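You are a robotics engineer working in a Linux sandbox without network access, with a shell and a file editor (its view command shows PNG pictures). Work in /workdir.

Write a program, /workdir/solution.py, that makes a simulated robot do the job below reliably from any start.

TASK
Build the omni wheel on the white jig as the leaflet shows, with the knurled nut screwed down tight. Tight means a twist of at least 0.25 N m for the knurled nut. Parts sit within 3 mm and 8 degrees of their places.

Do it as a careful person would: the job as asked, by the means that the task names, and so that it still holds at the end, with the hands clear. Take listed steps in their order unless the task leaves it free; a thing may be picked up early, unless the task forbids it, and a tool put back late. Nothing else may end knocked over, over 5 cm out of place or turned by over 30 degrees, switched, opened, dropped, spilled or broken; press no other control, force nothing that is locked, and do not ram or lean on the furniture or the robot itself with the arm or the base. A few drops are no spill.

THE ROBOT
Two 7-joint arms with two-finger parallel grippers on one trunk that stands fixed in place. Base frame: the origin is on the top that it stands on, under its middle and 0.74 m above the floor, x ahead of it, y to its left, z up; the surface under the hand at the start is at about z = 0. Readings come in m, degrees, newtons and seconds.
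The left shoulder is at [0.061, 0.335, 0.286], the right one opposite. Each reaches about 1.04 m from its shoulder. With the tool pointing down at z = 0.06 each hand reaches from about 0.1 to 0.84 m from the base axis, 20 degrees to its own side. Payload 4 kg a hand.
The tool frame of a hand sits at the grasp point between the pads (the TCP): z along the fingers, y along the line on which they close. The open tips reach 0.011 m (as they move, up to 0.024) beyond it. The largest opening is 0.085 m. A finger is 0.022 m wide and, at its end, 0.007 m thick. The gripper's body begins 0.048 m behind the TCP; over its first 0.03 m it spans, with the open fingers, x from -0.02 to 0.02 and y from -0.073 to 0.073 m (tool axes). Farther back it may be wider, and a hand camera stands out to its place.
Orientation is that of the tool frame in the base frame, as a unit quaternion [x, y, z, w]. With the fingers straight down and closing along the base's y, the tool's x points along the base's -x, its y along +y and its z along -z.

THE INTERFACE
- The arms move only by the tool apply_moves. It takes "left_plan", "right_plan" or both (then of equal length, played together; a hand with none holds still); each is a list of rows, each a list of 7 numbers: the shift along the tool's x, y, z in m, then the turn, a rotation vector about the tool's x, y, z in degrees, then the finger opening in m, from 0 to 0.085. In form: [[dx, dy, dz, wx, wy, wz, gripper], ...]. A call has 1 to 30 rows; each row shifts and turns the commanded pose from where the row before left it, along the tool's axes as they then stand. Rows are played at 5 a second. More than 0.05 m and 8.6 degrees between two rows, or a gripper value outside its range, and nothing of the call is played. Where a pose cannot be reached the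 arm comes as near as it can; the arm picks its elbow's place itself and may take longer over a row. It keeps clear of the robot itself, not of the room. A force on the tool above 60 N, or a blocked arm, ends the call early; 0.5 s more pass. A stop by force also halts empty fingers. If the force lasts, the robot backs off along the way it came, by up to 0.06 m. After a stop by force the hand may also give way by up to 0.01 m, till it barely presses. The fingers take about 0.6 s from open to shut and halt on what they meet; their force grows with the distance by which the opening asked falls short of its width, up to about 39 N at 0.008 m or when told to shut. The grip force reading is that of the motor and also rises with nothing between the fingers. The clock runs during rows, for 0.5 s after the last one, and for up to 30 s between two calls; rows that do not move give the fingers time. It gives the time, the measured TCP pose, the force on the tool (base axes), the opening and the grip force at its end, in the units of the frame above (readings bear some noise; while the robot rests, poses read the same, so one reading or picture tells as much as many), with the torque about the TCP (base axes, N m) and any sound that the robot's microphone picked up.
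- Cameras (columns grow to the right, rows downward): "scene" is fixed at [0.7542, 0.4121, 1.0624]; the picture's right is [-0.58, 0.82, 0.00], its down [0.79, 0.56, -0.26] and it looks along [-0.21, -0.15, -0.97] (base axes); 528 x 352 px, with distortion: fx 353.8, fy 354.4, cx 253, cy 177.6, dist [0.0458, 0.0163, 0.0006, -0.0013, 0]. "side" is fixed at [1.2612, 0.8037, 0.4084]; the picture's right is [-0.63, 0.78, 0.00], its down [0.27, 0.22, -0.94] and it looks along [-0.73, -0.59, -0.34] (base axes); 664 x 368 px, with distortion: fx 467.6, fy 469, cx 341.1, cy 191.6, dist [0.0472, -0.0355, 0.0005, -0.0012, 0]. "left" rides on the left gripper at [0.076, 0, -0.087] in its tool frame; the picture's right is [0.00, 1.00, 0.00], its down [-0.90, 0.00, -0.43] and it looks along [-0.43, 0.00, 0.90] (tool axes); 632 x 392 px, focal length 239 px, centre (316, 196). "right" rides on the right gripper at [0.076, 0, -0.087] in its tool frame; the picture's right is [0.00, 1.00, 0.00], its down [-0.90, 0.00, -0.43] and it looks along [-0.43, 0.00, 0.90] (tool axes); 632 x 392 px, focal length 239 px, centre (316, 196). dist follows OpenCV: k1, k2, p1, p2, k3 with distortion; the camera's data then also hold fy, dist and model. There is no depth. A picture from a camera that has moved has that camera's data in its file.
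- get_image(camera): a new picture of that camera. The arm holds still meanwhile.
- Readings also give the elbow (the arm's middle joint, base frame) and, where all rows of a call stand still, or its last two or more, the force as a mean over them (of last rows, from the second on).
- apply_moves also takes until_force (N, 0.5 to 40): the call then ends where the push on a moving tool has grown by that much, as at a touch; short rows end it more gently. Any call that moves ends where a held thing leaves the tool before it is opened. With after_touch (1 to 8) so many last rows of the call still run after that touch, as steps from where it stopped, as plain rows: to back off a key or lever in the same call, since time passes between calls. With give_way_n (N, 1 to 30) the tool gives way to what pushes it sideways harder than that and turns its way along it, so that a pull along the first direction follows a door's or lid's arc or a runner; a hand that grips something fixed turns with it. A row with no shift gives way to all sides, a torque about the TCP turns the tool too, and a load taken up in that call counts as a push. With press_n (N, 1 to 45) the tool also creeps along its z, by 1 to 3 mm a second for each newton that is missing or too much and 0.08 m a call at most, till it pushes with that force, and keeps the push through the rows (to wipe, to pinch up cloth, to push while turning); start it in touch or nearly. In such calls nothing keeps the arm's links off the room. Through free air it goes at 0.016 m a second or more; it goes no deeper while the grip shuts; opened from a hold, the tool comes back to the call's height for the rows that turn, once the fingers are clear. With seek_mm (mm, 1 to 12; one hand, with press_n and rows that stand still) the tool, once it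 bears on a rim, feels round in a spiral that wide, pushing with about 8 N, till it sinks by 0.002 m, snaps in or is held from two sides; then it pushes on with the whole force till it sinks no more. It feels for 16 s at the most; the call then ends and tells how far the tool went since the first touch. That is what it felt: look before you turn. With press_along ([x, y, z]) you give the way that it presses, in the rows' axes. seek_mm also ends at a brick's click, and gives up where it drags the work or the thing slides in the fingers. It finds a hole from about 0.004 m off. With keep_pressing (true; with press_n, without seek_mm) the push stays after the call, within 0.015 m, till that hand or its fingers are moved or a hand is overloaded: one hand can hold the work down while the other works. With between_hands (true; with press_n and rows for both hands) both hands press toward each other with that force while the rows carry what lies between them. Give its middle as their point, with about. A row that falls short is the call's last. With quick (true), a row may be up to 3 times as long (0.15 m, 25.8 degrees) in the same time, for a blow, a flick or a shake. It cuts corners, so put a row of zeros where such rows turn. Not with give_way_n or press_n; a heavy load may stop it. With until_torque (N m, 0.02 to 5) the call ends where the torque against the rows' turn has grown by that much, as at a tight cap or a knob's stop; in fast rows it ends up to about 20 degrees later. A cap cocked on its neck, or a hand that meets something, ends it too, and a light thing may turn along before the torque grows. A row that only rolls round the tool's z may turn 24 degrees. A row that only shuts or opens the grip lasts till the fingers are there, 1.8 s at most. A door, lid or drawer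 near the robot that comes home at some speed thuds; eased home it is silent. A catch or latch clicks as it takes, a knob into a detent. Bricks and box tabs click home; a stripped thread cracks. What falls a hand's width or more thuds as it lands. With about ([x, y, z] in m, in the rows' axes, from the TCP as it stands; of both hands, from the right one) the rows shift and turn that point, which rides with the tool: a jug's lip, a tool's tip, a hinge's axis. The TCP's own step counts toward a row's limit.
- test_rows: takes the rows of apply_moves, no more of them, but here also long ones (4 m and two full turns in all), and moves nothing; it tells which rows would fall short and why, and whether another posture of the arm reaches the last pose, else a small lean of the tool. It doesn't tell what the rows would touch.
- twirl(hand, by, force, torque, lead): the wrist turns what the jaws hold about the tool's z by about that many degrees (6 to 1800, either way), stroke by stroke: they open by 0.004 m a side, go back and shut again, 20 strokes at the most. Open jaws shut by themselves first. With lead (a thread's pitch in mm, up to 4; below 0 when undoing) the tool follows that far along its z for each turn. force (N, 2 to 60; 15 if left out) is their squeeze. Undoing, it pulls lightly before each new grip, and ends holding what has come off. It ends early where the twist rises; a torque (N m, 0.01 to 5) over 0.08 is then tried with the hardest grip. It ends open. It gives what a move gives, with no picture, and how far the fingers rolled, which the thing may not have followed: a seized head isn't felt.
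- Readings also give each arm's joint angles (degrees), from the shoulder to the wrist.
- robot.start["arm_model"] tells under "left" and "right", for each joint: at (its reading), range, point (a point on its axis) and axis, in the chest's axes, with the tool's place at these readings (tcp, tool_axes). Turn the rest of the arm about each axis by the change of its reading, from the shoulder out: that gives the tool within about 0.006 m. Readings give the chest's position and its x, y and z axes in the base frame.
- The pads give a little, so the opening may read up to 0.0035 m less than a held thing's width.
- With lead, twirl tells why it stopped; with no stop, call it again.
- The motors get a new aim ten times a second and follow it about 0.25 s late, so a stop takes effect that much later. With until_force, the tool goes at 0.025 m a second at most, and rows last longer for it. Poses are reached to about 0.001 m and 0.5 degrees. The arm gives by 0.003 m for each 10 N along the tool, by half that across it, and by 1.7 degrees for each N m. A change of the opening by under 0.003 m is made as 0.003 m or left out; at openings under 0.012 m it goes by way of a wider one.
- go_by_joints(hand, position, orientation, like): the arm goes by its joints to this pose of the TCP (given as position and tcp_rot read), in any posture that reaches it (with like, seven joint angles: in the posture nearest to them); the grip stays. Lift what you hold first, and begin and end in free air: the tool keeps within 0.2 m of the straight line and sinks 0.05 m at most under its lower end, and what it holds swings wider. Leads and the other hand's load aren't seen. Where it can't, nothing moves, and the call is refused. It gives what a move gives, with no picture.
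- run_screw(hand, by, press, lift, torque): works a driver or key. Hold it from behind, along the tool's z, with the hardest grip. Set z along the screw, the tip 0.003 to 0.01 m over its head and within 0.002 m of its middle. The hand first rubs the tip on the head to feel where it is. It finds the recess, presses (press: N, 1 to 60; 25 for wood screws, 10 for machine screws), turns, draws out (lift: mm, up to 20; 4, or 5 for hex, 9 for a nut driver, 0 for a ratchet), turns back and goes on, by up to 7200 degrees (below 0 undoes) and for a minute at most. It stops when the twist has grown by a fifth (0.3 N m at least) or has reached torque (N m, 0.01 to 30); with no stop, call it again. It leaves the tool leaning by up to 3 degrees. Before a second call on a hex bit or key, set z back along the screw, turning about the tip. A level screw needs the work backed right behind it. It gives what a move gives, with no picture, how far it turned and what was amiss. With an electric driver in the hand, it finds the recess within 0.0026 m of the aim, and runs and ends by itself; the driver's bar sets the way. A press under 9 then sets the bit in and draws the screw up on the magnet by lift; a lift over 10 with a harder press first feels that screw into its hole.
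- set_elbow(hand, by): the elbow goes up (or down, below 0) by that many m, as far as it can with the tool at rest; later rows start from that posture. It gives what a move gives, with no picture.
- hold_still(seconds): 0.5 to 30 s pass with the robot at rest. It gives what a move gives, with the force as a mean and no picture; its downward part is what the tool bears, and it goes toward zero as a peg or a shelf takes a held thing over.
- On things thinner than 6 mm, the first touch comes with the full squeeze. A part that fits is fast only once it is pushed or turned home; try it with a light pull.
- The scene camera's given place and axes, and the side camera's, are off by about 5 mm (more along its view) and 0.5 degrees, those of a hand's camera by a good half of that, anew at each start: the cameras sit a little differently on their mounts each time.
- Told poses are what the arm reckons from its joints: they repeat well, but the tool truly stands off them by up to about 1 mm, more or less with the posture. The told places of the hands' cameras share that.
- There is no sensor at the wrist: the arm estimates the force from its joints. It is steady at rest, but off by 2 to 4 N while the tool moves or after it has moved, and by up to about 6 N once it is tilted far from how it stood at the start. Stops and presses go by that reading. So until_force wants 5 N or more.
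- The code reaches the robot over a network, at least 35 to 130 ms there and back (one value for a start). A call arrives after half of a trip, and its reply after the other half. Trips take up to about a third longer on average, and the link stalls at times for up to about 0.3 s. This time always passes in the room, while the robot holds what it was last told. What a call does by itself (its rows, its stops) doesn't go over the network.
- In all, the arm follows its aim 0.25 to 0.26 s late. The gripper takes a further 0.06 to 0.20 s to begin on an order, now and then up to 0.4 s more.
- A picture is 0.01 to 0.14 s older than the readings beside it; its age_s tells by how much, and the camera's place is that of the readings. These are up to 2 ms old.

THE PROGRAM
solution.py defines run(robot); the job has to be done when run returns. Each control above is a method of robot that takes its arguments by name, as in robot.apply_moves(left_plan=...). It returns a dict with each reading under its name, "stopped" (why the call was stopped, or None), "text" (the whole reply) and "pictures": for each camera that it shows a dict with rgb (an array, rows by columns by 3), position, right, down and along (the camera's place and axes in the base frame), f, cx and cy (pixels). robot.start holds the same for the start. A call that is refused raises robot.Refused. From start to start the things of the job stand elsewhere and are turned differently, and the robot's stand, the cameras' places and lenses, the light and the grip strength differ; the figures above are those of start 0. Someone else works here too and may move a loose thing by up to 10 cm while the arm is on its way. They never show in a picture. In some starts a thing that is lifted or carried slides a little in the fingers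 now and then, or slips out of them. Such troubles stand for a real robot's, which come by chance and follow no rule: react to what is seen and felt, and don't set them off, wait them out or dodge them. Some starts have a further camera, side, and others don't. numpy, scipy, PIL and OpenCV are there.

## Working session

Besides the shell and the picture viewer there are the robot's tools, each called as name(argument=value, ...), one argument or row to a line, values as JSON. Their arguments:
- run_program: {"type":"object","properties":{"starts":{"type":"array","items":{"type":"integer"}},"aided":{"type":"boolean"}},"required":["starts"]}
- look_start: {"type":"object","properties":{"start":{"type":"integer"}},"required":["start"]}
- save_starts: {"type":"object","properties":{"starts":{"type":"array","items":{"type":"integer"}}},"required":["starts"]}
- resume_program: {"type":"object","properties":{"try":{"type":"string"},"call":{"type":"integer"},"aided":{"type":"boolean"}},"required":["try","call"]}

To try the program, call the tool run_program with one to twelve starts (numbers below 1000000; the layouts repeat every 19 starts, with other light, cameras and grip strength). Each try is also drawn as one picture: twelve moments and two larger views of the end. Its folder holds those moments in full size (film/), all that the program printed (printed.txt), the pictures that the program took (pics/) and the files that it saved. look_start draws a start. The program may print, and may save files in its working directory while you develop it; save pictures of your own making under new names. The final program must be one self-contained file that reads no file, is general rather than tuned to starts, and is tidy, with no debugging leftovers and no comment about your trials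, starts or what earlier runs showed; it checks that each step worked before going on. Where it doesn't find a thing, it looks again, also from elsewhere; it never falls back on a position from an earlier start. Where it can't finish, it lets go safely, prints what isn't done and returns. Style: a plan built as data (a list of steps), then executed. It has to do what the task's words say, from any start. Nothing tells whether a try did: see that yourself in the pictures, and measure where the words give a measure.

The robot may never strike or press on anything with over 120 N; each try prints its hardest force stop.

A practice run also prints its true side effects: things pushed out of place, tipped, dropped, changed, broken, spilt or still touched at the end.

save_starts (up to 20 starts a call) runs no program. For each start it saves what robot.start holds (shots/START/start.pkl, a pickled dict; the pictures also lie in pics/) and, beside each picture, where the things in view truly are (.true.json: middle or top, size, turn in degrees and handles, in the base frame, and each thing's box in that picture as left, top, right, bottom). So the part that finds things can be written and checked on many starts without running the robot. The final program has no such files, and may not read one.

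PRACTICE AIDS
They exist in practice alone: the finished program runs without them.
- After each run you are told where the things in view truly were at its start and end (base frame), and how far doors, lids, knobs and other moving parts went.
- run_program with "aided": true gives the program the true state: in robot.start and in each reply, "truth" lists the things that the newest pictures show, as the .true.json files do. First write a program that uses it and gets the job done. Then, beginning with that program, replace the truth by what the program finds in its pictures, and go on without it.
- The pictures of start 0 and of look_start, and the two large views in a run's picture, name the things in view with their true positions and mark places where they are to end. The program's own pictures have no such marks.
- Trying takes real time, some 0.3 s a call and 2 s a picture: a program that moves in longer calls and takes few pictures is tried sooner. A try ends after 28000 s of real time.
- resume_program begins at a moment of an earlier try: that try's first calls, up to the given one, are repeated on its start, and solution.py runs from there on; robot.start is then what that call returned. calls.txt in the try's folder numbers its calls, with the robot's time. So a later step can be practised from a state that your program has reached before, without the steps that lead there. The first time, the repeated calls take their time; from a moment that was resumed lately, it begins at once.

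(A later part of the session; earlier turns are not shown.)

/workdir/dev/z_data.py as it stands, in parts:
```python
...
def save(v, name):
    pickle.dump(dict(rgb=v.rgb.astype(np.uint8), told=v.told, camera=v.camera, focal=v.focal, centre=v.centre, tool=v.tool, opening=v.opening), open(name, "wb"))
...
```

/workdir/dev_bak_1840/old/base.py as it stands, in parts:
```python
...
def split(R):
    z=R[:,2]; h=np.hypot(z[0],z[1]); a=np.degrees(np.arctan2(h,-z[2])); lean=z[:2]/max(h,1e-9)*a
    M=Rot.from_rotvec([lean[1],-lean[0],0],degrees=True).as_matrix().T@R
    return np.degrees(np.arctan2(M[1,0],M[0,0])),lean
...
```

View /workdir/runs/062_start2041/film.png

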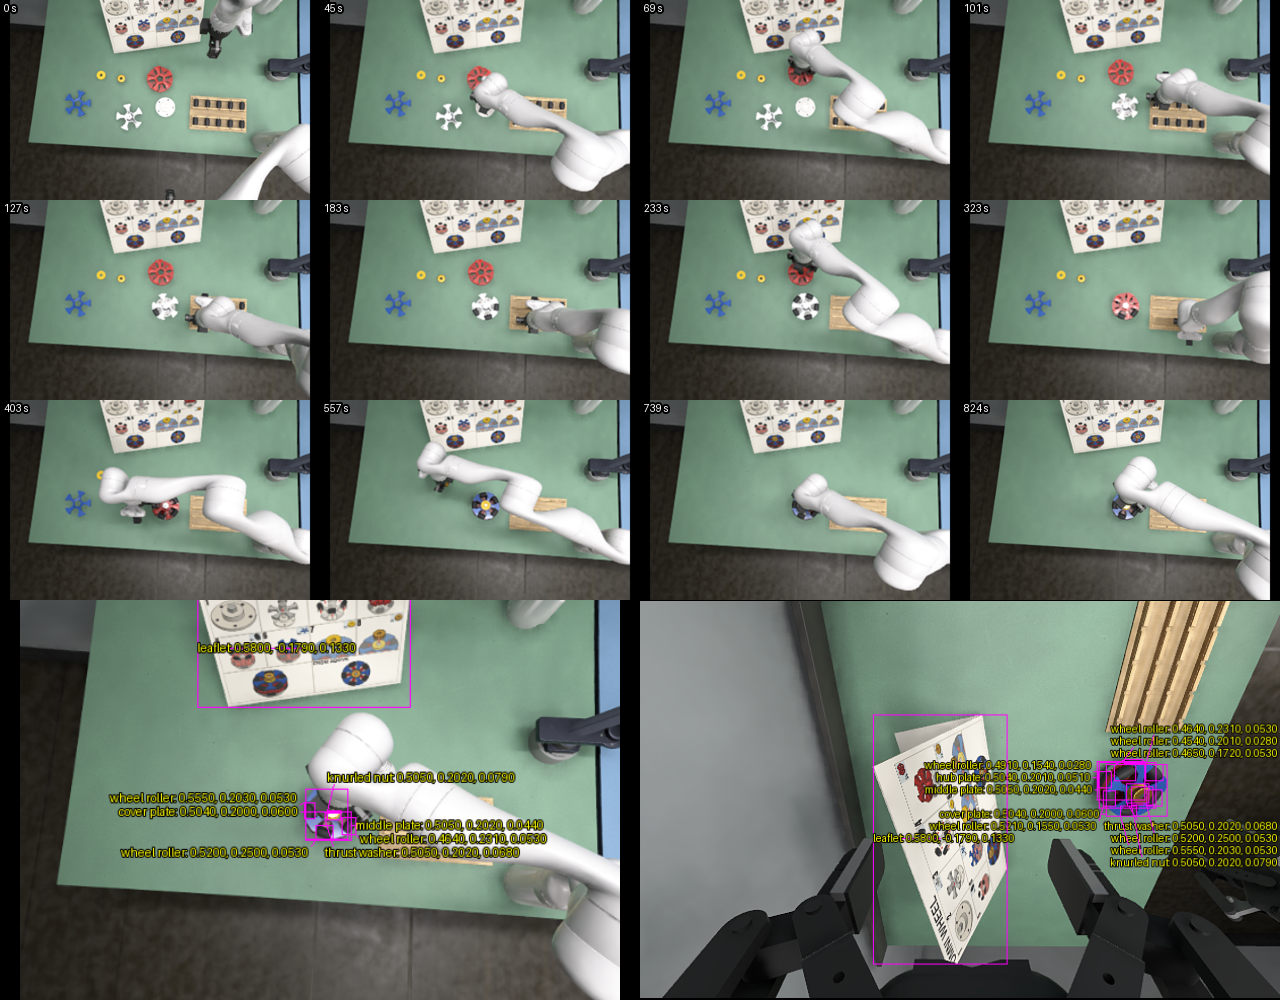

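run_program(
  starts=[3002,3003,3004,3006,3007,3008,3013,3105,3209,3314,3419,3524],
  aided=false,
)

```text
start 3002: the program ran to its end; ended at 737 s after 405 calls; force stops 0; side effects: none; picture: runs/063_start3002/film.png
truly, at the start (base frame, m): hub plate middle [0.53, 0.317, 0.031], turned -10.0 degrees; middle plate middle [0.75, 0.193, 0.013], turned 87.0 degrees; cover plate middle [0.936, 0.301, 0.004], turned 5.0 degrees; thrust washer middle [0.801, 0.033, 0.004], turned -161.0 degrees; wheel roller middle [0.364, 0.259, 0.018], turned 180.0 degrees; wheel roller middle [0.312, 0.259, 0.018], turned 180.0 degrees; wheel roller middle [0.26, 0.259, 0.018], turned 180.0 degrees; wheel roller middle [0.208, 0.259, 0.018], turned -180.0 degrees; wheel roller middle [0.156, 0.259, 0.018], turned -180.0 degrees; wheel roller middle [0.364, 0.175, 0.018], turned 180.0 degrees; wheel roller middle [0.312, 0.175, 0.018], turned 180.0 degrees; wheel roller middle [0.26, 0.175, 0.018], turned 180.0 degrees; wheel roller middle [0.208, 0.175, 0.018], turned -180.0 degrees; wheel roller middle [0.156, 0.175, 0.018], turned -180.0 degrees; knurled nut middle [0.729, 0.335, 0.007], turned -150.0 degrees; leaflet middle [0.448, -0.153, 0.133], turned -177.0 degrees
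truly, at the end (base frame, m): hub plate middle [0.503, 0.203, 0.051], turned -36.0 degrees; middle plate middle [0.505, 0.202, 0.044], turned 107.0 degrees; cover plate middle [0.507, 0.201, 0.06], turned -37.0 degrees; thrust washer middle [0.506, 0.201, 0.068], turned -155.0 degrees; wheel roller middle [0.49, 0.25, 0.028], turned -73.0 degrees; wheel roller middle [0.489, 0.154, 0.028], turned -109.0 degrees; wheel roller middle [0.522, 0.249, 0.053], turned -109.0 degrees; wheel roller middle [0.464, 0.173, 0.053], turned 35.0 degrees; wheel roller middle [0.555, 0.201, 0.053], turned 179.0 degrees; wheel roller middle [0.546, 0.231, 0.028], turned -145.0 degrees; wheel roller middle [0.455, 0.202, 0.028], turned 179.0 degrees; wheel roller middle [0.545, 0.172, 0.028], turned 143.0 degrees; wheel roller middle [0.465, 0.232, 0.053], turned -37.0 degrees; wheel roller middle [0.519, 0.154, 0.053], turned -73.0 degrees; knurled nut middle [0.505, 0.202, 0.079], turned -18.0 degrees; leaflet middle [0.448, -0.153, 0.133], turned -177.0 degrees
The wheel is built and its nut is tight.

start 3003: the program ran to its end; ended at 770 s after 429 calls; force stops 0; side effects: none; picture: runs/063_start3003/film.png
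truly, at the start (base frame, m): hub plate middle [0.683, 0.291, 0.031], turned 94.0 degrees; middle plate middle [0.653, 0.121, 0.013], turned 14.0 degrees; cover plate middle [0.862, 0.319, 0.004], turned -27.0 degrees; thrust washer middle [0.789, 0.14, 0.004], turned -34.0 degrees; wheel roller middle [0.365, 0.259, 0.018], turned 180.0 degrees; wheel roller middle [0.312, 0.259, 0.018], turned 180.0 degrees; wheel roller middle [0.261, 0.259, 0.018], turned 180.0 degrees; wheel roller middle [0.208, 0.259, 0.018], turned 180.0 degrees; wheel roller middle [0.156, 0.259, 0.018], turned 180.0 degrees; wheel roller middle [0.365, 0.175, 0.018], turned 180.0 degrees; wheel roller middle [0.312, 0.175, 0.018], turned 180.0 degrees; wheel roller middle [0.261, 0.175, 0.018], turned 180.0 degrees; wheel roller middle [0.208, 0.175, 0.018], turned 180.0 degrees; wheel roller middle [0.156, 0.175, 0.018], turned 180.0 degrees; knurled nut middle [0.912, 0.09, 0.007], turned -108.0 degrees; leaflet middle [0.617, -0.158, 0.133], turned -167.0 degrees
truly, at the end (base frame, m): hub plate middle [0.506, 0.2, 0.051], turned 107.0 degrees; middle plate middle [0.505, 0.202, 0.044], turned 35.0 degrees; cover plate middle [0.507, 0.201, 0.06], turned -37.0 degrees; thrust washer middle [0.506, 0.201, 0.068], turned -31.0 degrees; wheel roller middle [0.49, 0.25, 0.028], turned -73.0 degrees; wheel roller middle [0.489, 0.154, 0.028], turned -109.0 degrees; wheel roller middle [0.522, 0.249, 0.053], turned -109.0 degrees; wheel roller middle [0.464, 0.173, 0.053], turned 35.0 degrees; wheel roller middle [0.555, 0.201, 0.053], turned 179.0 degrees; wheel roller middle [0.546, 0.231, 0.028], turned -145.0 degrees; wheel roller middle [0.455, 0.203, 0.028], turned 179.0 degrees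; wheel roller middle [0.545, 0.172, 0.028], turned 143.0 degrees; wheel roller middle [0.466, 0.232, 0.053], turned -37.0 degrees; wheel roller middle [0.52, 0.153, 0.053], turned -73.0 degrees; knurled nut middle [0.505, 0.202, 0.079], turned 20.0 degrees; leaflet middle [0.617, -0.158, 0.133], turned -167.0 degrees
The wheel is built and its nut is tight.

start 3004: the program ran to its end; ended at 753 s after 426 calls; force stops 0; side effects: none; picture: runs/063_start3004/film.png
truly, at the start (base frame, m): hub plate middle [0.646, 0.263, 0.031], turned -103.0 degrees; middle plate middle [0.521, 0.053, 0.013], turned -45.0 degrees; cover plate middle [0.964, 0.194, 0.004], turned -64.0 degrees; thrust washer middle [0.757, 0.035, 0.004], turned -76.0 degrees; wheel roller middle [0.365, 0.259, 0.018], turned 180.0 degrees; wheel roller middle [0.312, 0.259, 0.018], turned 180.0 degrees; wheel roller middle [0.261, 0.259, 0.018], turned 180.0 degrees; wheel roller middle [0.208, 0.259, 0.018], turned 180.0 degrees; wheel roller middle [0.156, 0.259, 0.018], turned 180.0 degrees; wheel roller middle [0.365, 0.175, 0.018], turned 180.0 degrees; wheel roller middle [0.312, 0.175, 0.018], turned 180.0 degrees; wheel roller middle [0.261, 0.175, 0.018], turned 180.0 degrees; wheel roller middle [0.208, 0.175, 0.018], turned 180.0 degrees; wheel roller middle [0.156, 0.175, 0.018], turned 180.0 degrees; knurled nut middle [0.904, 0.069, 0.007], turned 93.0 degrees; leaflet middle [0.478, -0.182, 0.133], turned -172.0 degrees
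truly, at the end (base frame, m): hub plate middle [0.506, 0.204, 0.051], turned -110.0 degrees; middle plate middle [0.505, 0.202, 0.044], turned -38.0 degrees; cover plate middle [0.507, 0.201, 0.06], turned -38.0 degrees; thrust washer middle [0.505, 0.202, 0.068], turned -73.0 degrees; wheel roller middle [0.492, 0.25, 0.028], turned -75.0 degrees; wheel roller middle [0.488, 0.155, 0.028], turned -110.0 degrees; wheel roller middle [0.522, 0.249, 0.053], turned -110.0 degrees; wheel roller middle [0.464, 0.174, 0.053], turned 34.0 degrees; wheel roller middle [0.555, 0.2, 0.053], turned 178.0 degrees; wheel roller middle [0.547, 0.23, 0.028], turned -146.0 degrees; wheel roller middle [0.455, 0.204, 0.028], turned 177.0 degrees; wheel roller middle [0.545, 0.171, 0.028], turned 142.0 degrees; wheel roller middle [0.466, 0.233, 0.053], turned -38.0 degrees; wheel roller middle [0.519, 0.154, 0.053], turned -74.0 degrees; knurled nut middle [0.505, 0.202, 0.079], turned -161.0 degrees; leaflet middle [0.478, -0.182, 0.133], turned -172.0 degrees
The wheel is built and its nut is tight.

start 3006: the program ran to its end; ended at 731 s after 380 calls; force stops 0; side effects: none; picture: runs/063_start3006/film.png
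truly, at the start (base frame, m): hub plate middle [0.503, 0.341, 0.031], turned 59.0 degrees; middle plate middle [0.725, 0.113, 0.013], turned 28.0 degrees; cover plate middle [0.915, 0.222, 0.004], turned -118.0 degrees; thrust washer middle [0.576, 0.137, 0.004], turned 31.0 degrees; wheel roller middle [0.365, 0.259, 0.018], turned 180.0 degrees; wheel roller middle [0.312, 0.259, 0.018], turned 180.0 degrees; wheel roller middle [0.261, 0.259, 0.018], turned 180.0 degrees; wheel roller middle [0.208, 0.259, 0.018], turned 180.0 degrees; wheel roller middle [0.156, 0.259, 0.018], turned 180.0 degrees; wheel roller middle [0.365, 0.175, 0.018], turned 180.0 degrees; wheel roller middle [0.312, 0.175, 0.018], turned 180.0 degrees; wheel roller middle [0.261, 0.175, 0.018], turned 180.0 degrees; wheel roller middle [0.208, 0.175, 0.018], turned 180.0 degrees; wheel roller middle [0.156, 0.175, 0.018], turned 180.0 degrees; knurled nut middle [0.649, 0.298, 0.007], turned 40.0 degrees; leaflet middle [0.547, -0.131, 0.133], turned -170.0 degrees
truly, at the end (base frame, m): hub plate middle [0.504, 0.201, 0.051], turned 33.0 degrees; middle plate middle [0.505, 0.202, 0.044], turned 33.0 degrees; cover plate middle [0.505, 0.2, 0.06], turned -111.0 degrees; thrust washer middle [0.505, 0.201, 0.068], turned 32.0 degrees; wheel roller middle [0.492, 0.251, 0.028], turned -75.0 degrees; wheel roller middle [0.487, 0.154, 0.028], turned -111.0 degrees; wheel roller middle [0.523, 0.249, 0.053], turned -111.0 degrees; wheel roller middle [0.463, 0.174, 0.053], turned 33.0 degrees; wheel roller middle [0.555, 0.2, 0.053], turned 178.0 degrees; wheel roller middle [0.547, 0.229, 0.028], turned -147.0 degrees; wheel roller middle [0.455, 0.204, 0.028], turned 177.0 degrees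; wheel roller middle [0.544, 0.171, 0.028], turned 141.0 degrees; wheel roller middle [0.466, 0.233, 0.053], turned -39.0 degrees; wheel roller middle [0.519, 0.153, 0.053], turned -75.0 degrees; knurled nut middle [0.505, 0.202, 0.079], turned 170.0 degrees; leaflet middle [0.547, -0.131, 0.133], turned -170.0 degrees
The wheel is built and its nut is tight.

start 3007: the program ran to its end; ended at 754 s after 425 calls; force stops 0; side effects: none; picture: runs/063_start3007/film.png
truly, at the start (base frame, m): hub plate middle [0.635, 0.216, 0.031], turned 6.0 degrees; middle plate middle [0.842, 0.153, 0.013], turned -12.0 degrees; cover plate middle [0.783, 0.32, 0.004], turned 86.0 degrees; thrust washer middle [0.538, 0.072, 0.004], turned -147.0 degrees; wheel roller middle [0.365, 0.259, 0.018], turned 180.0 degrees; wheel roller middle [0.312, 0.259, 0.018], turned 180.0 degrees; wheel roller middle [0.261, 0.259, 0.018], turned 180.0 degrees; wheel roller middle [0.208, 0.259, 0.018], turned 180.0 degrees; wheel roller middle [0.156, 0.259, 0.018], turned 180.0 degrees; wheel roller middle [0.365, 0.175, 0.018], turned 180.0 degrees; wheel roller middle [0.312, 0.175, 0.018], turned 180.0 degrees; wheel roller middle [0.261, 0.175, 0.018], turned 180.0 degrees; wheel roller middle [0.208, 0.175, 0.018], turned 180.0 degrees; wheel roller middle [0.156, 0.175, 0.018], turned 180.0 degrees; knurled nut middle [0.979, 0.093, 0.007], turned -172.0 degrees; leaflet middle [0.549, -0.173, 0.133], turned 175.0 degrees
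truly, at the end (base frame, m): hub plate middle [0.504, 0.201, 0.051], turned 37.0 degrees; middle plate middle [0.505, 0.202, 0.044], turned -35.0 degrees; cover plate middle [0.505, 0.204, 0.06], turned 109.0 degrees; thrust washer middle [0.505, 0.201, 0.068], turned -141.0 degrees; wheel roller middle [0.489, 0.249, 0.028], turned -71.0 degrees; wheel roller middle [0.491, 0.154, 0.028], turned -107.0 degrees; wheel roller middle [0.52, 0.25, 0.053], turned -107.0 degrees; wheel roller middle [0.465, 0.171, 0.053], turned 37.0 degrees; wheel roller middle [0.555, 0.203, 0.053], turned -179.0 degrees; wheel roller middle [0.545, 0.232, 0.028], turned -143.0 degrees; wheel roller middle [0.455, 0.201, 0.028], turned -179.0 degrees; wheel roller middle [0.547, 0.173, 0.028], turned 145.0 degrees; wheel roller middle [0.464, 0.231, 0.053], turned -35.0 degrees; wheel roller middle [0.522, 0.154, 0.053], turned -71.0 degrees; knurled nut middle [0.505, 0.202, 0.079], turned -51.0 degrees; leaflet middle [0.549, -0.173, 0.133], turned 175.0 degrees
The wheel is built and its nut is tight.

start 3008: the program ran to its end; ended at 755 s after 428 calls; force stops 0; side effects: none; picture: runs/063_start3008/film.png
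truly, at the start (base frame, m): hub plate middle [0.491, 0.319, 0.031], turned -151.0 degrees; middle plate middle [0.471, 0.088, 0.013], turned 166.0 degrees; cover plate middle [0.72, 0.247, 0.004], turned -148.0 degrees; thrust washer middle [0.872, 0.147, 0.004], turned 16.0 degrees; wheel roller middle [0.365, 0.259, 0.018], turned 180.0 degrees; wheel roller middle [0.312, 0.259, 0.018], turned 180.0 degrees; wheel roller middle [0.261, 0.259, 0.018], turned 180.0 degrees; wheel roller middle [0.208, 0.259, 0.018], turned 180.0 degrees; wheel roller middle [0.156, 0.259, 0.018], turned 180.0 degrees; wheel roller middle [0.365, 0.175, 0.018], turned 180.0 degrees; wheel roller middle [0.312, 0.175, 0.018], turned 180.0 degrees; wheel roller middle [0.261, 0.175, 0.018], turned 180.0 degrees; wheel roller middle [0.208, 0.175, 0.018], turned 180.0 degrees; wheel roller middle [0.156, 0.175, 0.018], turned 180.0 degrees; knurled nut middle [0.954, 0.076, 0.007], turned -49.0 degrees; leaflet middle [0.557, -0.176, 0.133], turned -178.0 degrees
truly, at the end (base frame, m): hub plate middle [0.507, 0.202, 0.051], turned 180.0 degrees; middle plate middle [0.505, 0.202, 0.044], turned 179.0 degrees; cover plate middle [0.503, 0.202, 0.06], turned 179.0 degrees; thrust washer middle [0.505, 0.202, 0.068], turned 19.0 degrees; wheel roller middle [0.49, 0.25, 0.028], turned -72.0 degrees; wheel roller middle [0.489, 0.154, 0.028], turned -108.0 degrees; wheel roller middle [0.521, 0.249, 0.053], turned -108.0 degrees; wheel roller middle [0.464, 0.173, 0.053], turned 36.0 degrees; wheel roller middle [0.555, 0.201, 0.053], turned 179.0 degrees; wheel roller middle [0.546, 0.232, 0.028], turned -144.0 degrees; wheel roller middle [0.455, 0.202, 0.028], turned 180.0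 degrees; wheel roller middle [0.546, 0.172, 0.028], turned 144.0 degrees; wheel roller middle [0.465, 0.232, 0.053], turned -37.0 degrees; wheel roller middle [0.52, 0.154, 0.053], turned -73.0 degrees; knurled nut middle [0.505, 0.202, 0.079], turned 57.0 degrees; leaflet middle [0.557, -0.176, 0.133], turned -178.0 degrees
The wheel is built and its nut is tight.

start 3013: the program ran to its end; ended at 755 s after 426 calls; force stops 0; side effects: none; picture: runs/063_start3013/film.png
truly, at the start (base frame, m): hub plate middle [0.625, 0.295, 0.031], turned 40.0 degrees; middle plate middle [0.725, 0.096, 0.013], turned 173.0 degrees; cover plate middle [0.85, 0.252, 0.004], turned -96.0 degrees; thrust washer middle [0.979, 0.174, 0.004], turned -42.0 degrees; wheel roller middle [0.365, 0.259, 0.018], turned 180.0 degrees; wheel roller middle [0.312, 0.259, 0.018], turned 180.0 degrees; wheel roller middle [0.261, 0.259, 0.018], turned 180.0 degrees; wheel roller middle [0.208, 0.259, 0.018], turned 180.0 degrees; wheel roller middle [0.156, 0.259, 0.018], turned 180.0 degrees; wheel roller middle [0.365, 0.175, 0.018], turned 180.0 degrees; wheel roller middle [0.312, 0.175, 0.018], turned 180.0 degrees; wheel roller middle [0.261, 0.175, 0.018], turned 180.0 degrees; wheel roller middle [0.208, 0.175, 0.018], turned 180.0 degrees; wheel roller middle [0.156, 0.175, 0.018], turned 180.0 degrees; knurled nut middle [0.974, 0.335, 0.007], turned -178.0 degrees; leaflet middle [0.472, -0.179, 0.133], turned -176.0 degrees
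truly, at the end (base frame, m): hub plate middle [0.504, 0.201, 0.051], turned 33.0 degrees; middle plate middle [0.505, 0.202, 0.044], turned 177.0 degrees; cover plate middle [0.504, 0.2, 0.06], turned -111.0 degrees; thrust washer middle [0.505, 0.202, 0.068], turned -40.0 degrees; wheel roller middle [0.492, 0.25, 0.028], turned -75.0 degrees; wheel roller middle [0.487, 0.155, 0.028], turned -110.0 degrees; wheel roller middle [0.523, 0.249, 0.053], turned -111.0 degrees; wheel roller middle [0.463, 0.174, 0.053], turned 33.0 degrees; wheel roller middle [0.555, 0.2, 0.053], turned 177.0 degrees; wheel roller middle [0.547, 0.23, 0.028], turned -146.0 degrees; wheel roller middle [0.455, 0.204, 0.028], turned 177.0 degrees; wheel roller middle [0.544, 0.17, 0.028], turned 142.0 degrees; wheel roller middle [0.466, 0.233, 0.053], turned -39.0 degrees; wheel roller middle [0.518, 0.153, 0.053], turned -75.0 degrees; knurled nut middle [0.505, 0.202, 0.079], turned -43.0 degrees; leaflet middle [0.472, -0.179, 0.133], turned -176.0 degrees
The wheel is built and its nut is tight.

start 3105: the program ran to its end; ended at 789 s after 451 calls; force stops 0; side effects: none; picture: runs/063_start3105/film.png
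truly, at the start (base frame, m): hub plate middle [0.666, 0.258, 0.031], turned 35.0 degrees; middle plate middle [0.538, 0.073, 0.013], turned 142.0 degrees; cover plate middle [0.913, 0.211, 0.004], turned -101.0 degrees; thrust washer middle [0.818, 0.07, 0.004], turned 13.0 degrees; wheel roller middle [0.365, 0.259, 0.018], turned 180.0 degrees; wheel roller middle [0.312, 0.259, 0.018], turned 180.0 degrees; wheel roller middle [0.261, 0.259, 0.018], turned 180.0 degrees; wheel roller middle [0.208, 0.259, 0.018], turned 180.0 degrees; wheel roller middle [0.156, 0.259, 0.018], turned 180.0 degrees; wheel roller middle [0.365, 0.175, 0.018], turned 180.0 degrees; wheel roller middle [0.312, 0.175, 0.018], turned 180.0 degrees; wheel roller middle [0.261, 0.175, 0.018], turned 180.0 degrees; wheel roller middle [0.208, 0.175, 0.018], turned 180.0 degrees; wheel roller middle [0.156, 0.175, 0.018], turned 180.0 degrees; knurled nut middle [0.721, 0.081, 0.007], turned -114.0 degrees; leaflet middle [0.58, -0.179, 0.133], turned -168.0 degrees
truly, at the end (base frame, m): hub plate middle [0.503, 0.201, 0.051], turned 37.0 degrees; middle plate middle [0.505, 0.202, 0.044], turned -180.0 degrees; cover plate middle [0.504, 0.2, 0.06], turned -108.0 degrees; thrust washer middle [0.505, 0.202, 0.068], turned 19.0 degrees; wheel roller middle [0.489, 0.249, 0.028], turned -71.0 degrees; wheel roller middle [0.49, 0.153, 0.028], turned -107.0 degrees; wheel roller middle [0.52, 0.25, 0.053], turned -108.0 degrees; wheel roller middle [0.465, 0.172, 0.053], turned 36.0 degrees; wheel roller middle [0.555, 0.202, 0.053], turned -180.0 degrees; wheel roller middle [0.545, 0.232, 0.028], turned -143.0 degrees; wheel roller middle [0.455, 0.201, 0.028], turned -179.0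 degrees; wheel roller middle [0.546, 0.173, 0.028], turned 145.0 degrees; wheel roller middle [0.465, 0.231, 0.053], turned -36.0 degrees; wheel roller middle [0.521, 0.154, 0.053], turned -72.0 degrees; knurled nut middle [0.505, 0.202, 0.079], turned 19.0 degrees; leaflet middle [0.58, -0.179, 0.133], turned -168.0 degrees
The wheel is built and its nut is tight.

start 3209: the program ran to its end; ended at 851 s after 480 calls; force stops 0; side effects: none; picture: runs/063_start3209/film.png
truly, at the start (base frame, m): hub plate middle [0.51, 0.078, 0.031], turned 167.0 degrees; middle plate middle [0.701, 0.094, 0.013], turned 0.0 degrees; cover plate middle [0.88, 0.328, 0.004], turned 98.0 degrees; thrust washer middle [0.798, 0.213, 0.004], turned 120.0 degrees; wheel roller middle [0.365, 0.259, 0.018], turned 180.0 degrees; wheel roller middle [0.312, 0.259, 0.018], turned 180.0 degrees; wheel roller middle [0.261, 0.259, 0.018], turned 180.0 degrees; wheel roller middle [0.208, 0.259, 0.018], turned 180.0 degrees; wheel roller middle [0.156, 0.259, 0.018], turned 180.0 degrees; wheel roller middle [0.365, 0.175, 0.018], turned 180.0 degrees; wheel roller middle [0.312, 0.175, 0.018], turned 180.0 degrees; wheel roller middle [0.261, 0.175, 0.018], turned 180.0 degrees; wheel roller middle [0.208, 0.175, 0.018], turned 180.0 degrees; wheel roller middle [0.156, 0.175, 0.018], turned 180.0 degrees; knurled nut middle [0.637, 0.199, 0.007], turned -42.0 degrees; leaflet middle [0.478, -0.129, 0.133], turned -177.0 degrees
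truly, at the end (base frame, m): hub plate middle [0.507, 0.202, 0.051], turned 178.0 degrees; middle plate middle [0.505, 0.202, 0.044], turned 34.0 degrees; cover plate middle [0.505, 0.204, 0.06], turned 106.0 degrees; thrust washer middle [0.505, 0.203, 0.068], turned 126.0 degrees; wheel roller middle [0.491, 0.25, 0.028], turned -74.0 degrees; wheel roller middle [0.488, 0.155, 0.028], turned -110.0 degrees; wheel roller middle [0.523, 0.249, 0.053], turned -110.0 degrees; wheel roller middle [0.464, 0.174, 0.053], turned 34.0 degrees; wheel roller middle [0.555, 0.2, 0.053], turned 178.0 degrees; wheel roller middle [0.547, 0.23, 0.028], turned -146.0 degrees; wheel roller middle [0.455, 0.204, 0.028], turned 177.0 degrees; wheel roller middle [0.545, 0.171, 0.028], turned 142.0 degrees; wheel roller middle [0.466, 0.233, 0.053], turned -38.0 degrees; wheel roller middle [0.519, 0.154, 0.053], turned -74.0 degrees; knurled nut middle [0.505, 0.202, 0.079], turned 50.0 degrees; leaflet middle [0.478, -0.129, 0.133], turned -177.0 degrees
washer on the stud: the washer doesn't go in
The wheel is built and its nut is tight.

start 3314: the program ran to its end; ended at 798 s after 454 calls; force stops 0; side effects: none; picture: runs/063_start3314/film.png
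truly, at the start (base frame, m): hub plate middle [0.666, 0.258, 0.031], turned 35.0 degrees; middle plate middle [0.538, 0.073, 0.013], turned 142.0 degrees; cover plate middle [0.913, 0.211, 0.004], turned -101.0 degrees; thrust washer middle [0.818, 0.07, 0.004], turned 13.0 degrees; wheel roller middle [0.365, 0.259, 0.018], turned 180.0 degrees; wheel roller middle [0.312, 0.259, 0.018], turned 180.0 degrees; wheel roller middle [0.261, 0.259, 0.018], turned 180.0 degrees; wheel roller middle [0.208, 0.259, 0.018], turned 180.0 degrees; wheel roller middle [0.156, 0.259, 0.018], turned 180.0 degrees; wheel roller middle [0.365, 0.175, 0.018], turned 180.0 degrees; wheel roller middle [0.312, 0.175, 0.018], turned 180.0 degrees; wheel roller middle [0.261, 0.175, 0.018], turned 180.0 degrees; wheel roller middle [0.208, 0.175, 0.018], turned 180.0 degrees; wheel roller middle [0.156, 0.175, 0.018], turned 180.0 degrees; knurled nut middle [0.721, 0.081, 0.007], turned -114.0 degrees; leaflet middle [0.58, -0.179, 0.133], turned -168.0 degrees
truly, at the end (base frame, m): hub plate middle [0.504, 0.201, 0.051], turned 35.0 degrees; middle plate middle [0.505, 0.202, 0.044], turned 179.0 degrees; cover plate middle [0.505, 0.2, 0.06], turned -109.0 degrees; thrust washer middle [0.505, 0.202, 0.068], turned 19.0 degrees; wheel roller middle [0.49, 0.25, 0.028], turned -73.0 degrees; wheel roller middle [0.489, 0.154, 0.028], turned -109.0 degrees; wheel roller middle [0.522, 0.249, 0.053], turned -109.0 degrees; wheel roller middle [0.464, 0.173, 0.053], turned 35.0 degrees; wheel roller middle [0.556, 0.201, 0.053], turned 179.0 degrees; wheel roller middle [0.547, 0.231, 0.028], turned -145.0 degrees; wheel roller middle [0.455, 0.203, 0.028], turned 179.0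 degrees; wheel roller middle [0.545, 0.172, 0.028], turned 143.0 degrees; wheel roller middle [0.466, 0.232, 0.053], turned -37.0 degrees; wheel roller middle [0.52, 0.154, 0.053], turned -73.0 degrees; knurled nut middle [0.505, 0.202, 0.079], turned 13.0 degrees; leaflet middle [0.58, -0.179, 0.133], turned -168.0 degrees
The wheel is built and its nut is tight.

start 3419: the program ran to its end; ended at 788 s after 450 calls; force stops 0; side effects: none; picture: runs/063_start3419/film.png
truly, at the start (base frame, m): hub plate middle [0.657, 0.302, 0.031], turned 22.0 degrees; middle plate middle [0.527, 0.084, 0.013], turned 46.0 degrees; cover plate middle [0.805, 0.108, 0.004], turned -80.0 degrees; thrust washer middle [0.992, 0.121, 0.004], turned 18.0 degrees; wheel roller middle [0.365, 0.259, 0.018], turned 180.0 degrees; wheel roller middle [0.312, 0.259, 0.018], turned 180.0 degrees; wheel roller middle [0.261, 0.259, 0.018], turned 180.0 degrees; wheel roller middle [0.208, 0.259, 0.018], turned 180.0 degrees; wheel roller middle [0.156, 0.259, 0.018], turned 180.0 degrees; wheel roller middle [0.365, 0.175, 0.018], turned 180.0 degrees; wheel roller middle [0.312, 0.175, 0.018], turned 180.0 degrees; wheel roller middle [0.261, 0.175, 0.018], turned 180.0 degrees; wheel roller middle [0.208, 0.175, 0.018], turned 180.0 degrees; wheel roller middle [0.156, 0.175, 0.018], turned 180.0 degrees; knurled nut middle [0.964, 0.247, 0.007], turned 32.0 degrees; leaflet middle [0.436, -0.158, 0.133], turned -178.0 degrees
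truly, at the end (base frame, m): hub plate middle [0.504, 0.201, 0.051], turned 35.0 degrees; middle plate middle [0.505, 0.202, 0.044], turned 106.0 degrees; cover plate middle [0.505, 0.2, 0.06], turned -110.0 degrees; thrust washer middle [0.505, 0.202, 0.068], turned 23.0 degrees; wheel roller middle [0.49, 0.25, 0.028], turned -73.0 degrees; wheel roller middle [0.489, 0.154, 0.028], turned -108.0 degrees; wheel roller middle [0.522, 0.249, 0.053], turned -110.0 degrees; wheel roller middle [0.464, 0.174, 0.053], turned 34.0 degrees; wheel roller middle [0.555, 0.201, 0.053], turned 178.0 degrees; wheel roller middle [0.546, 0.231, 0.028], turned -145.0 degrees; wheel roller middle [0.454, 0.203, 0.028], turned 179.0 degrees; wheel roller middle [0.545, 0.172, 0.028], turned 143.0 degrees; wheel roller middle [0.465, 0.233, 0.053], turned -38.0 degrees; wheel roller middle [0.519, 0.154, 0.053], turned -74.0 degrees; knurled nut middle [0.505, 0.202, 0.079], turned 159.0 degrees; leaflet middle [0.436, -0.158, 0.133], turned -178.0 degrees
The wheel is built and its nut is tight.

start 3524: the program ran to its end; ended at 778 s after 427 calls; force stops 0; side effects: none; picture: runs/063_start3524/film.png
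truly, at the start (base frame, m): hub plate middle [0.552, 0.298, 0.031], turned 125.0 degrees; middle plate middle [0.554, 0.104, 0.013], turned 144.0 degrees; cover plate middle [0.881, 0.071, 0.004], turned -172.0 degrees; thrust washer middle [0.715, 0.081, 0.004], turned -119.0 degrees; wheel roller middle [0.365, 0.259, 0.018], turned 180.0 degrees; wheel roller middle [0.312, 0.259, 0.018], turned 180.0 degrees; wheel roller middle [0.261, 0.259, 0.018], turned 180.0 degrees; wheel roller middle [0.208, 0.259, 0.018], turned 180.0 degrees; wheel roller middle [0.156, 0.259, 0.018], turned 180.0 degrees; wheel roller middle [0.365, 0.175, 0.018], turned 180.0 degrees; wheel roller middle [0.312, 0.175, 0.018], turned 180.0 degrees; wheel roller middle [0.261, 0.175, 0.018], turned 180.0 degrees; wheel roller middle [0.208, 0.175, 0.018], turned 180.0 degrees; wheel roller middle [0.156, 0.175, 0.018], turned 180.0 degrees; knurled nut middle [0.975, 0.208, 0.007], turned 95.0 degrees; leaflet middle [0.525, -0.152, 0.133], turned -171.0 degrees
truly, at the end (base frame, m): hub plate middle [0.506, 0.2, 0.051], turned 108.0 degrees; middle plate middle [0.505, 0.202, 0.044], turned -180.0 degrees; cover plate middle [0.503, 0.202, 0.06], turned -180.0 degrees; thrust washer middle [0.506, 0.201, 0.068], turned -113.0 degrees; wheel roller middle [0.49, 0.25, 0.028], turned -72.0 degrees; wheel roller middle [0.49, 0.154, 0.028], turned -108.0 degrees; wheel roller middle [0.52, 0.25, 0.053], turned -108.0 degrees; wheel roller middle [0.465, 0.172, 0.053], turned 36.0 degrees; wheel roller middle [0.555, 0.202, 0.053], turned -180.0 degrees; wheel roller middle [0.546, 0.231, 0.028], turned -144.0 degrees; wheel roller middle [0.455, 0.202, 0.028], turned 180.0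 degrees; wheel roller middle [0.546, 0.172, 0.028], turned 144.0 degrees; wheel roller middle [0.464, 0.231, 0.053], turned -36.0 degrees; wheel roller middle [0.521, 0.154, 0.053], turned -72.0 degrees; knurled nut middle [0.505, 0.202, 0.079], turned -147.0 degrees; leaflet middle [0.525, -0.152, 0.133], turned -171.0 degrees
The wheel is built and its nut is tight.
```

```bash
cd /workdir; cmp solution.py final_062.py && echo same; ls runs/063_start3209/pics | grep png | tail -32 | tr '\n' ' '; cat runs/063_start3209/printed.txt; python3 - <<'E'
from PIL import Image, ImageDraw
import glob
fs=sorted(glob.glob('/workdir/runs/063_start3209/pics/*_left.png'))[-24:-8]
W=Image.new('RGB',(4*330,4*250))
for k,f in enumerate(fs):
    im=Image.open(f).crop((151,90,481,340)); ImageDraw.Draw(im).text((3,3),f.split('/')[-1],fill=(255,255,0)); W.paste(im,(k%4*330,k//4*250))
W.save('/workdir/t.png')
E
```

```text
same
275_left.png 284_left.png 293_left.png 296_left.png 305_left.png 321_left.png 329_left.png 341_left.png 343_left.png 351_left.png 367_left.png 376_left.png 386_left.png 397_left.png 408_left.png 421_left.png 438_left.png 440_left.png 442_left.png 445_left.png 453_left.png 463_left.png 465_left.png 472_left.png 474_left.png 482_left.png 484_left.png 493_left.png 502_left.png 511_left.png 519_left.png 526_left.png washer on the stud: the washer doesn't go in
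The wheel is built and its nut is tight.
```

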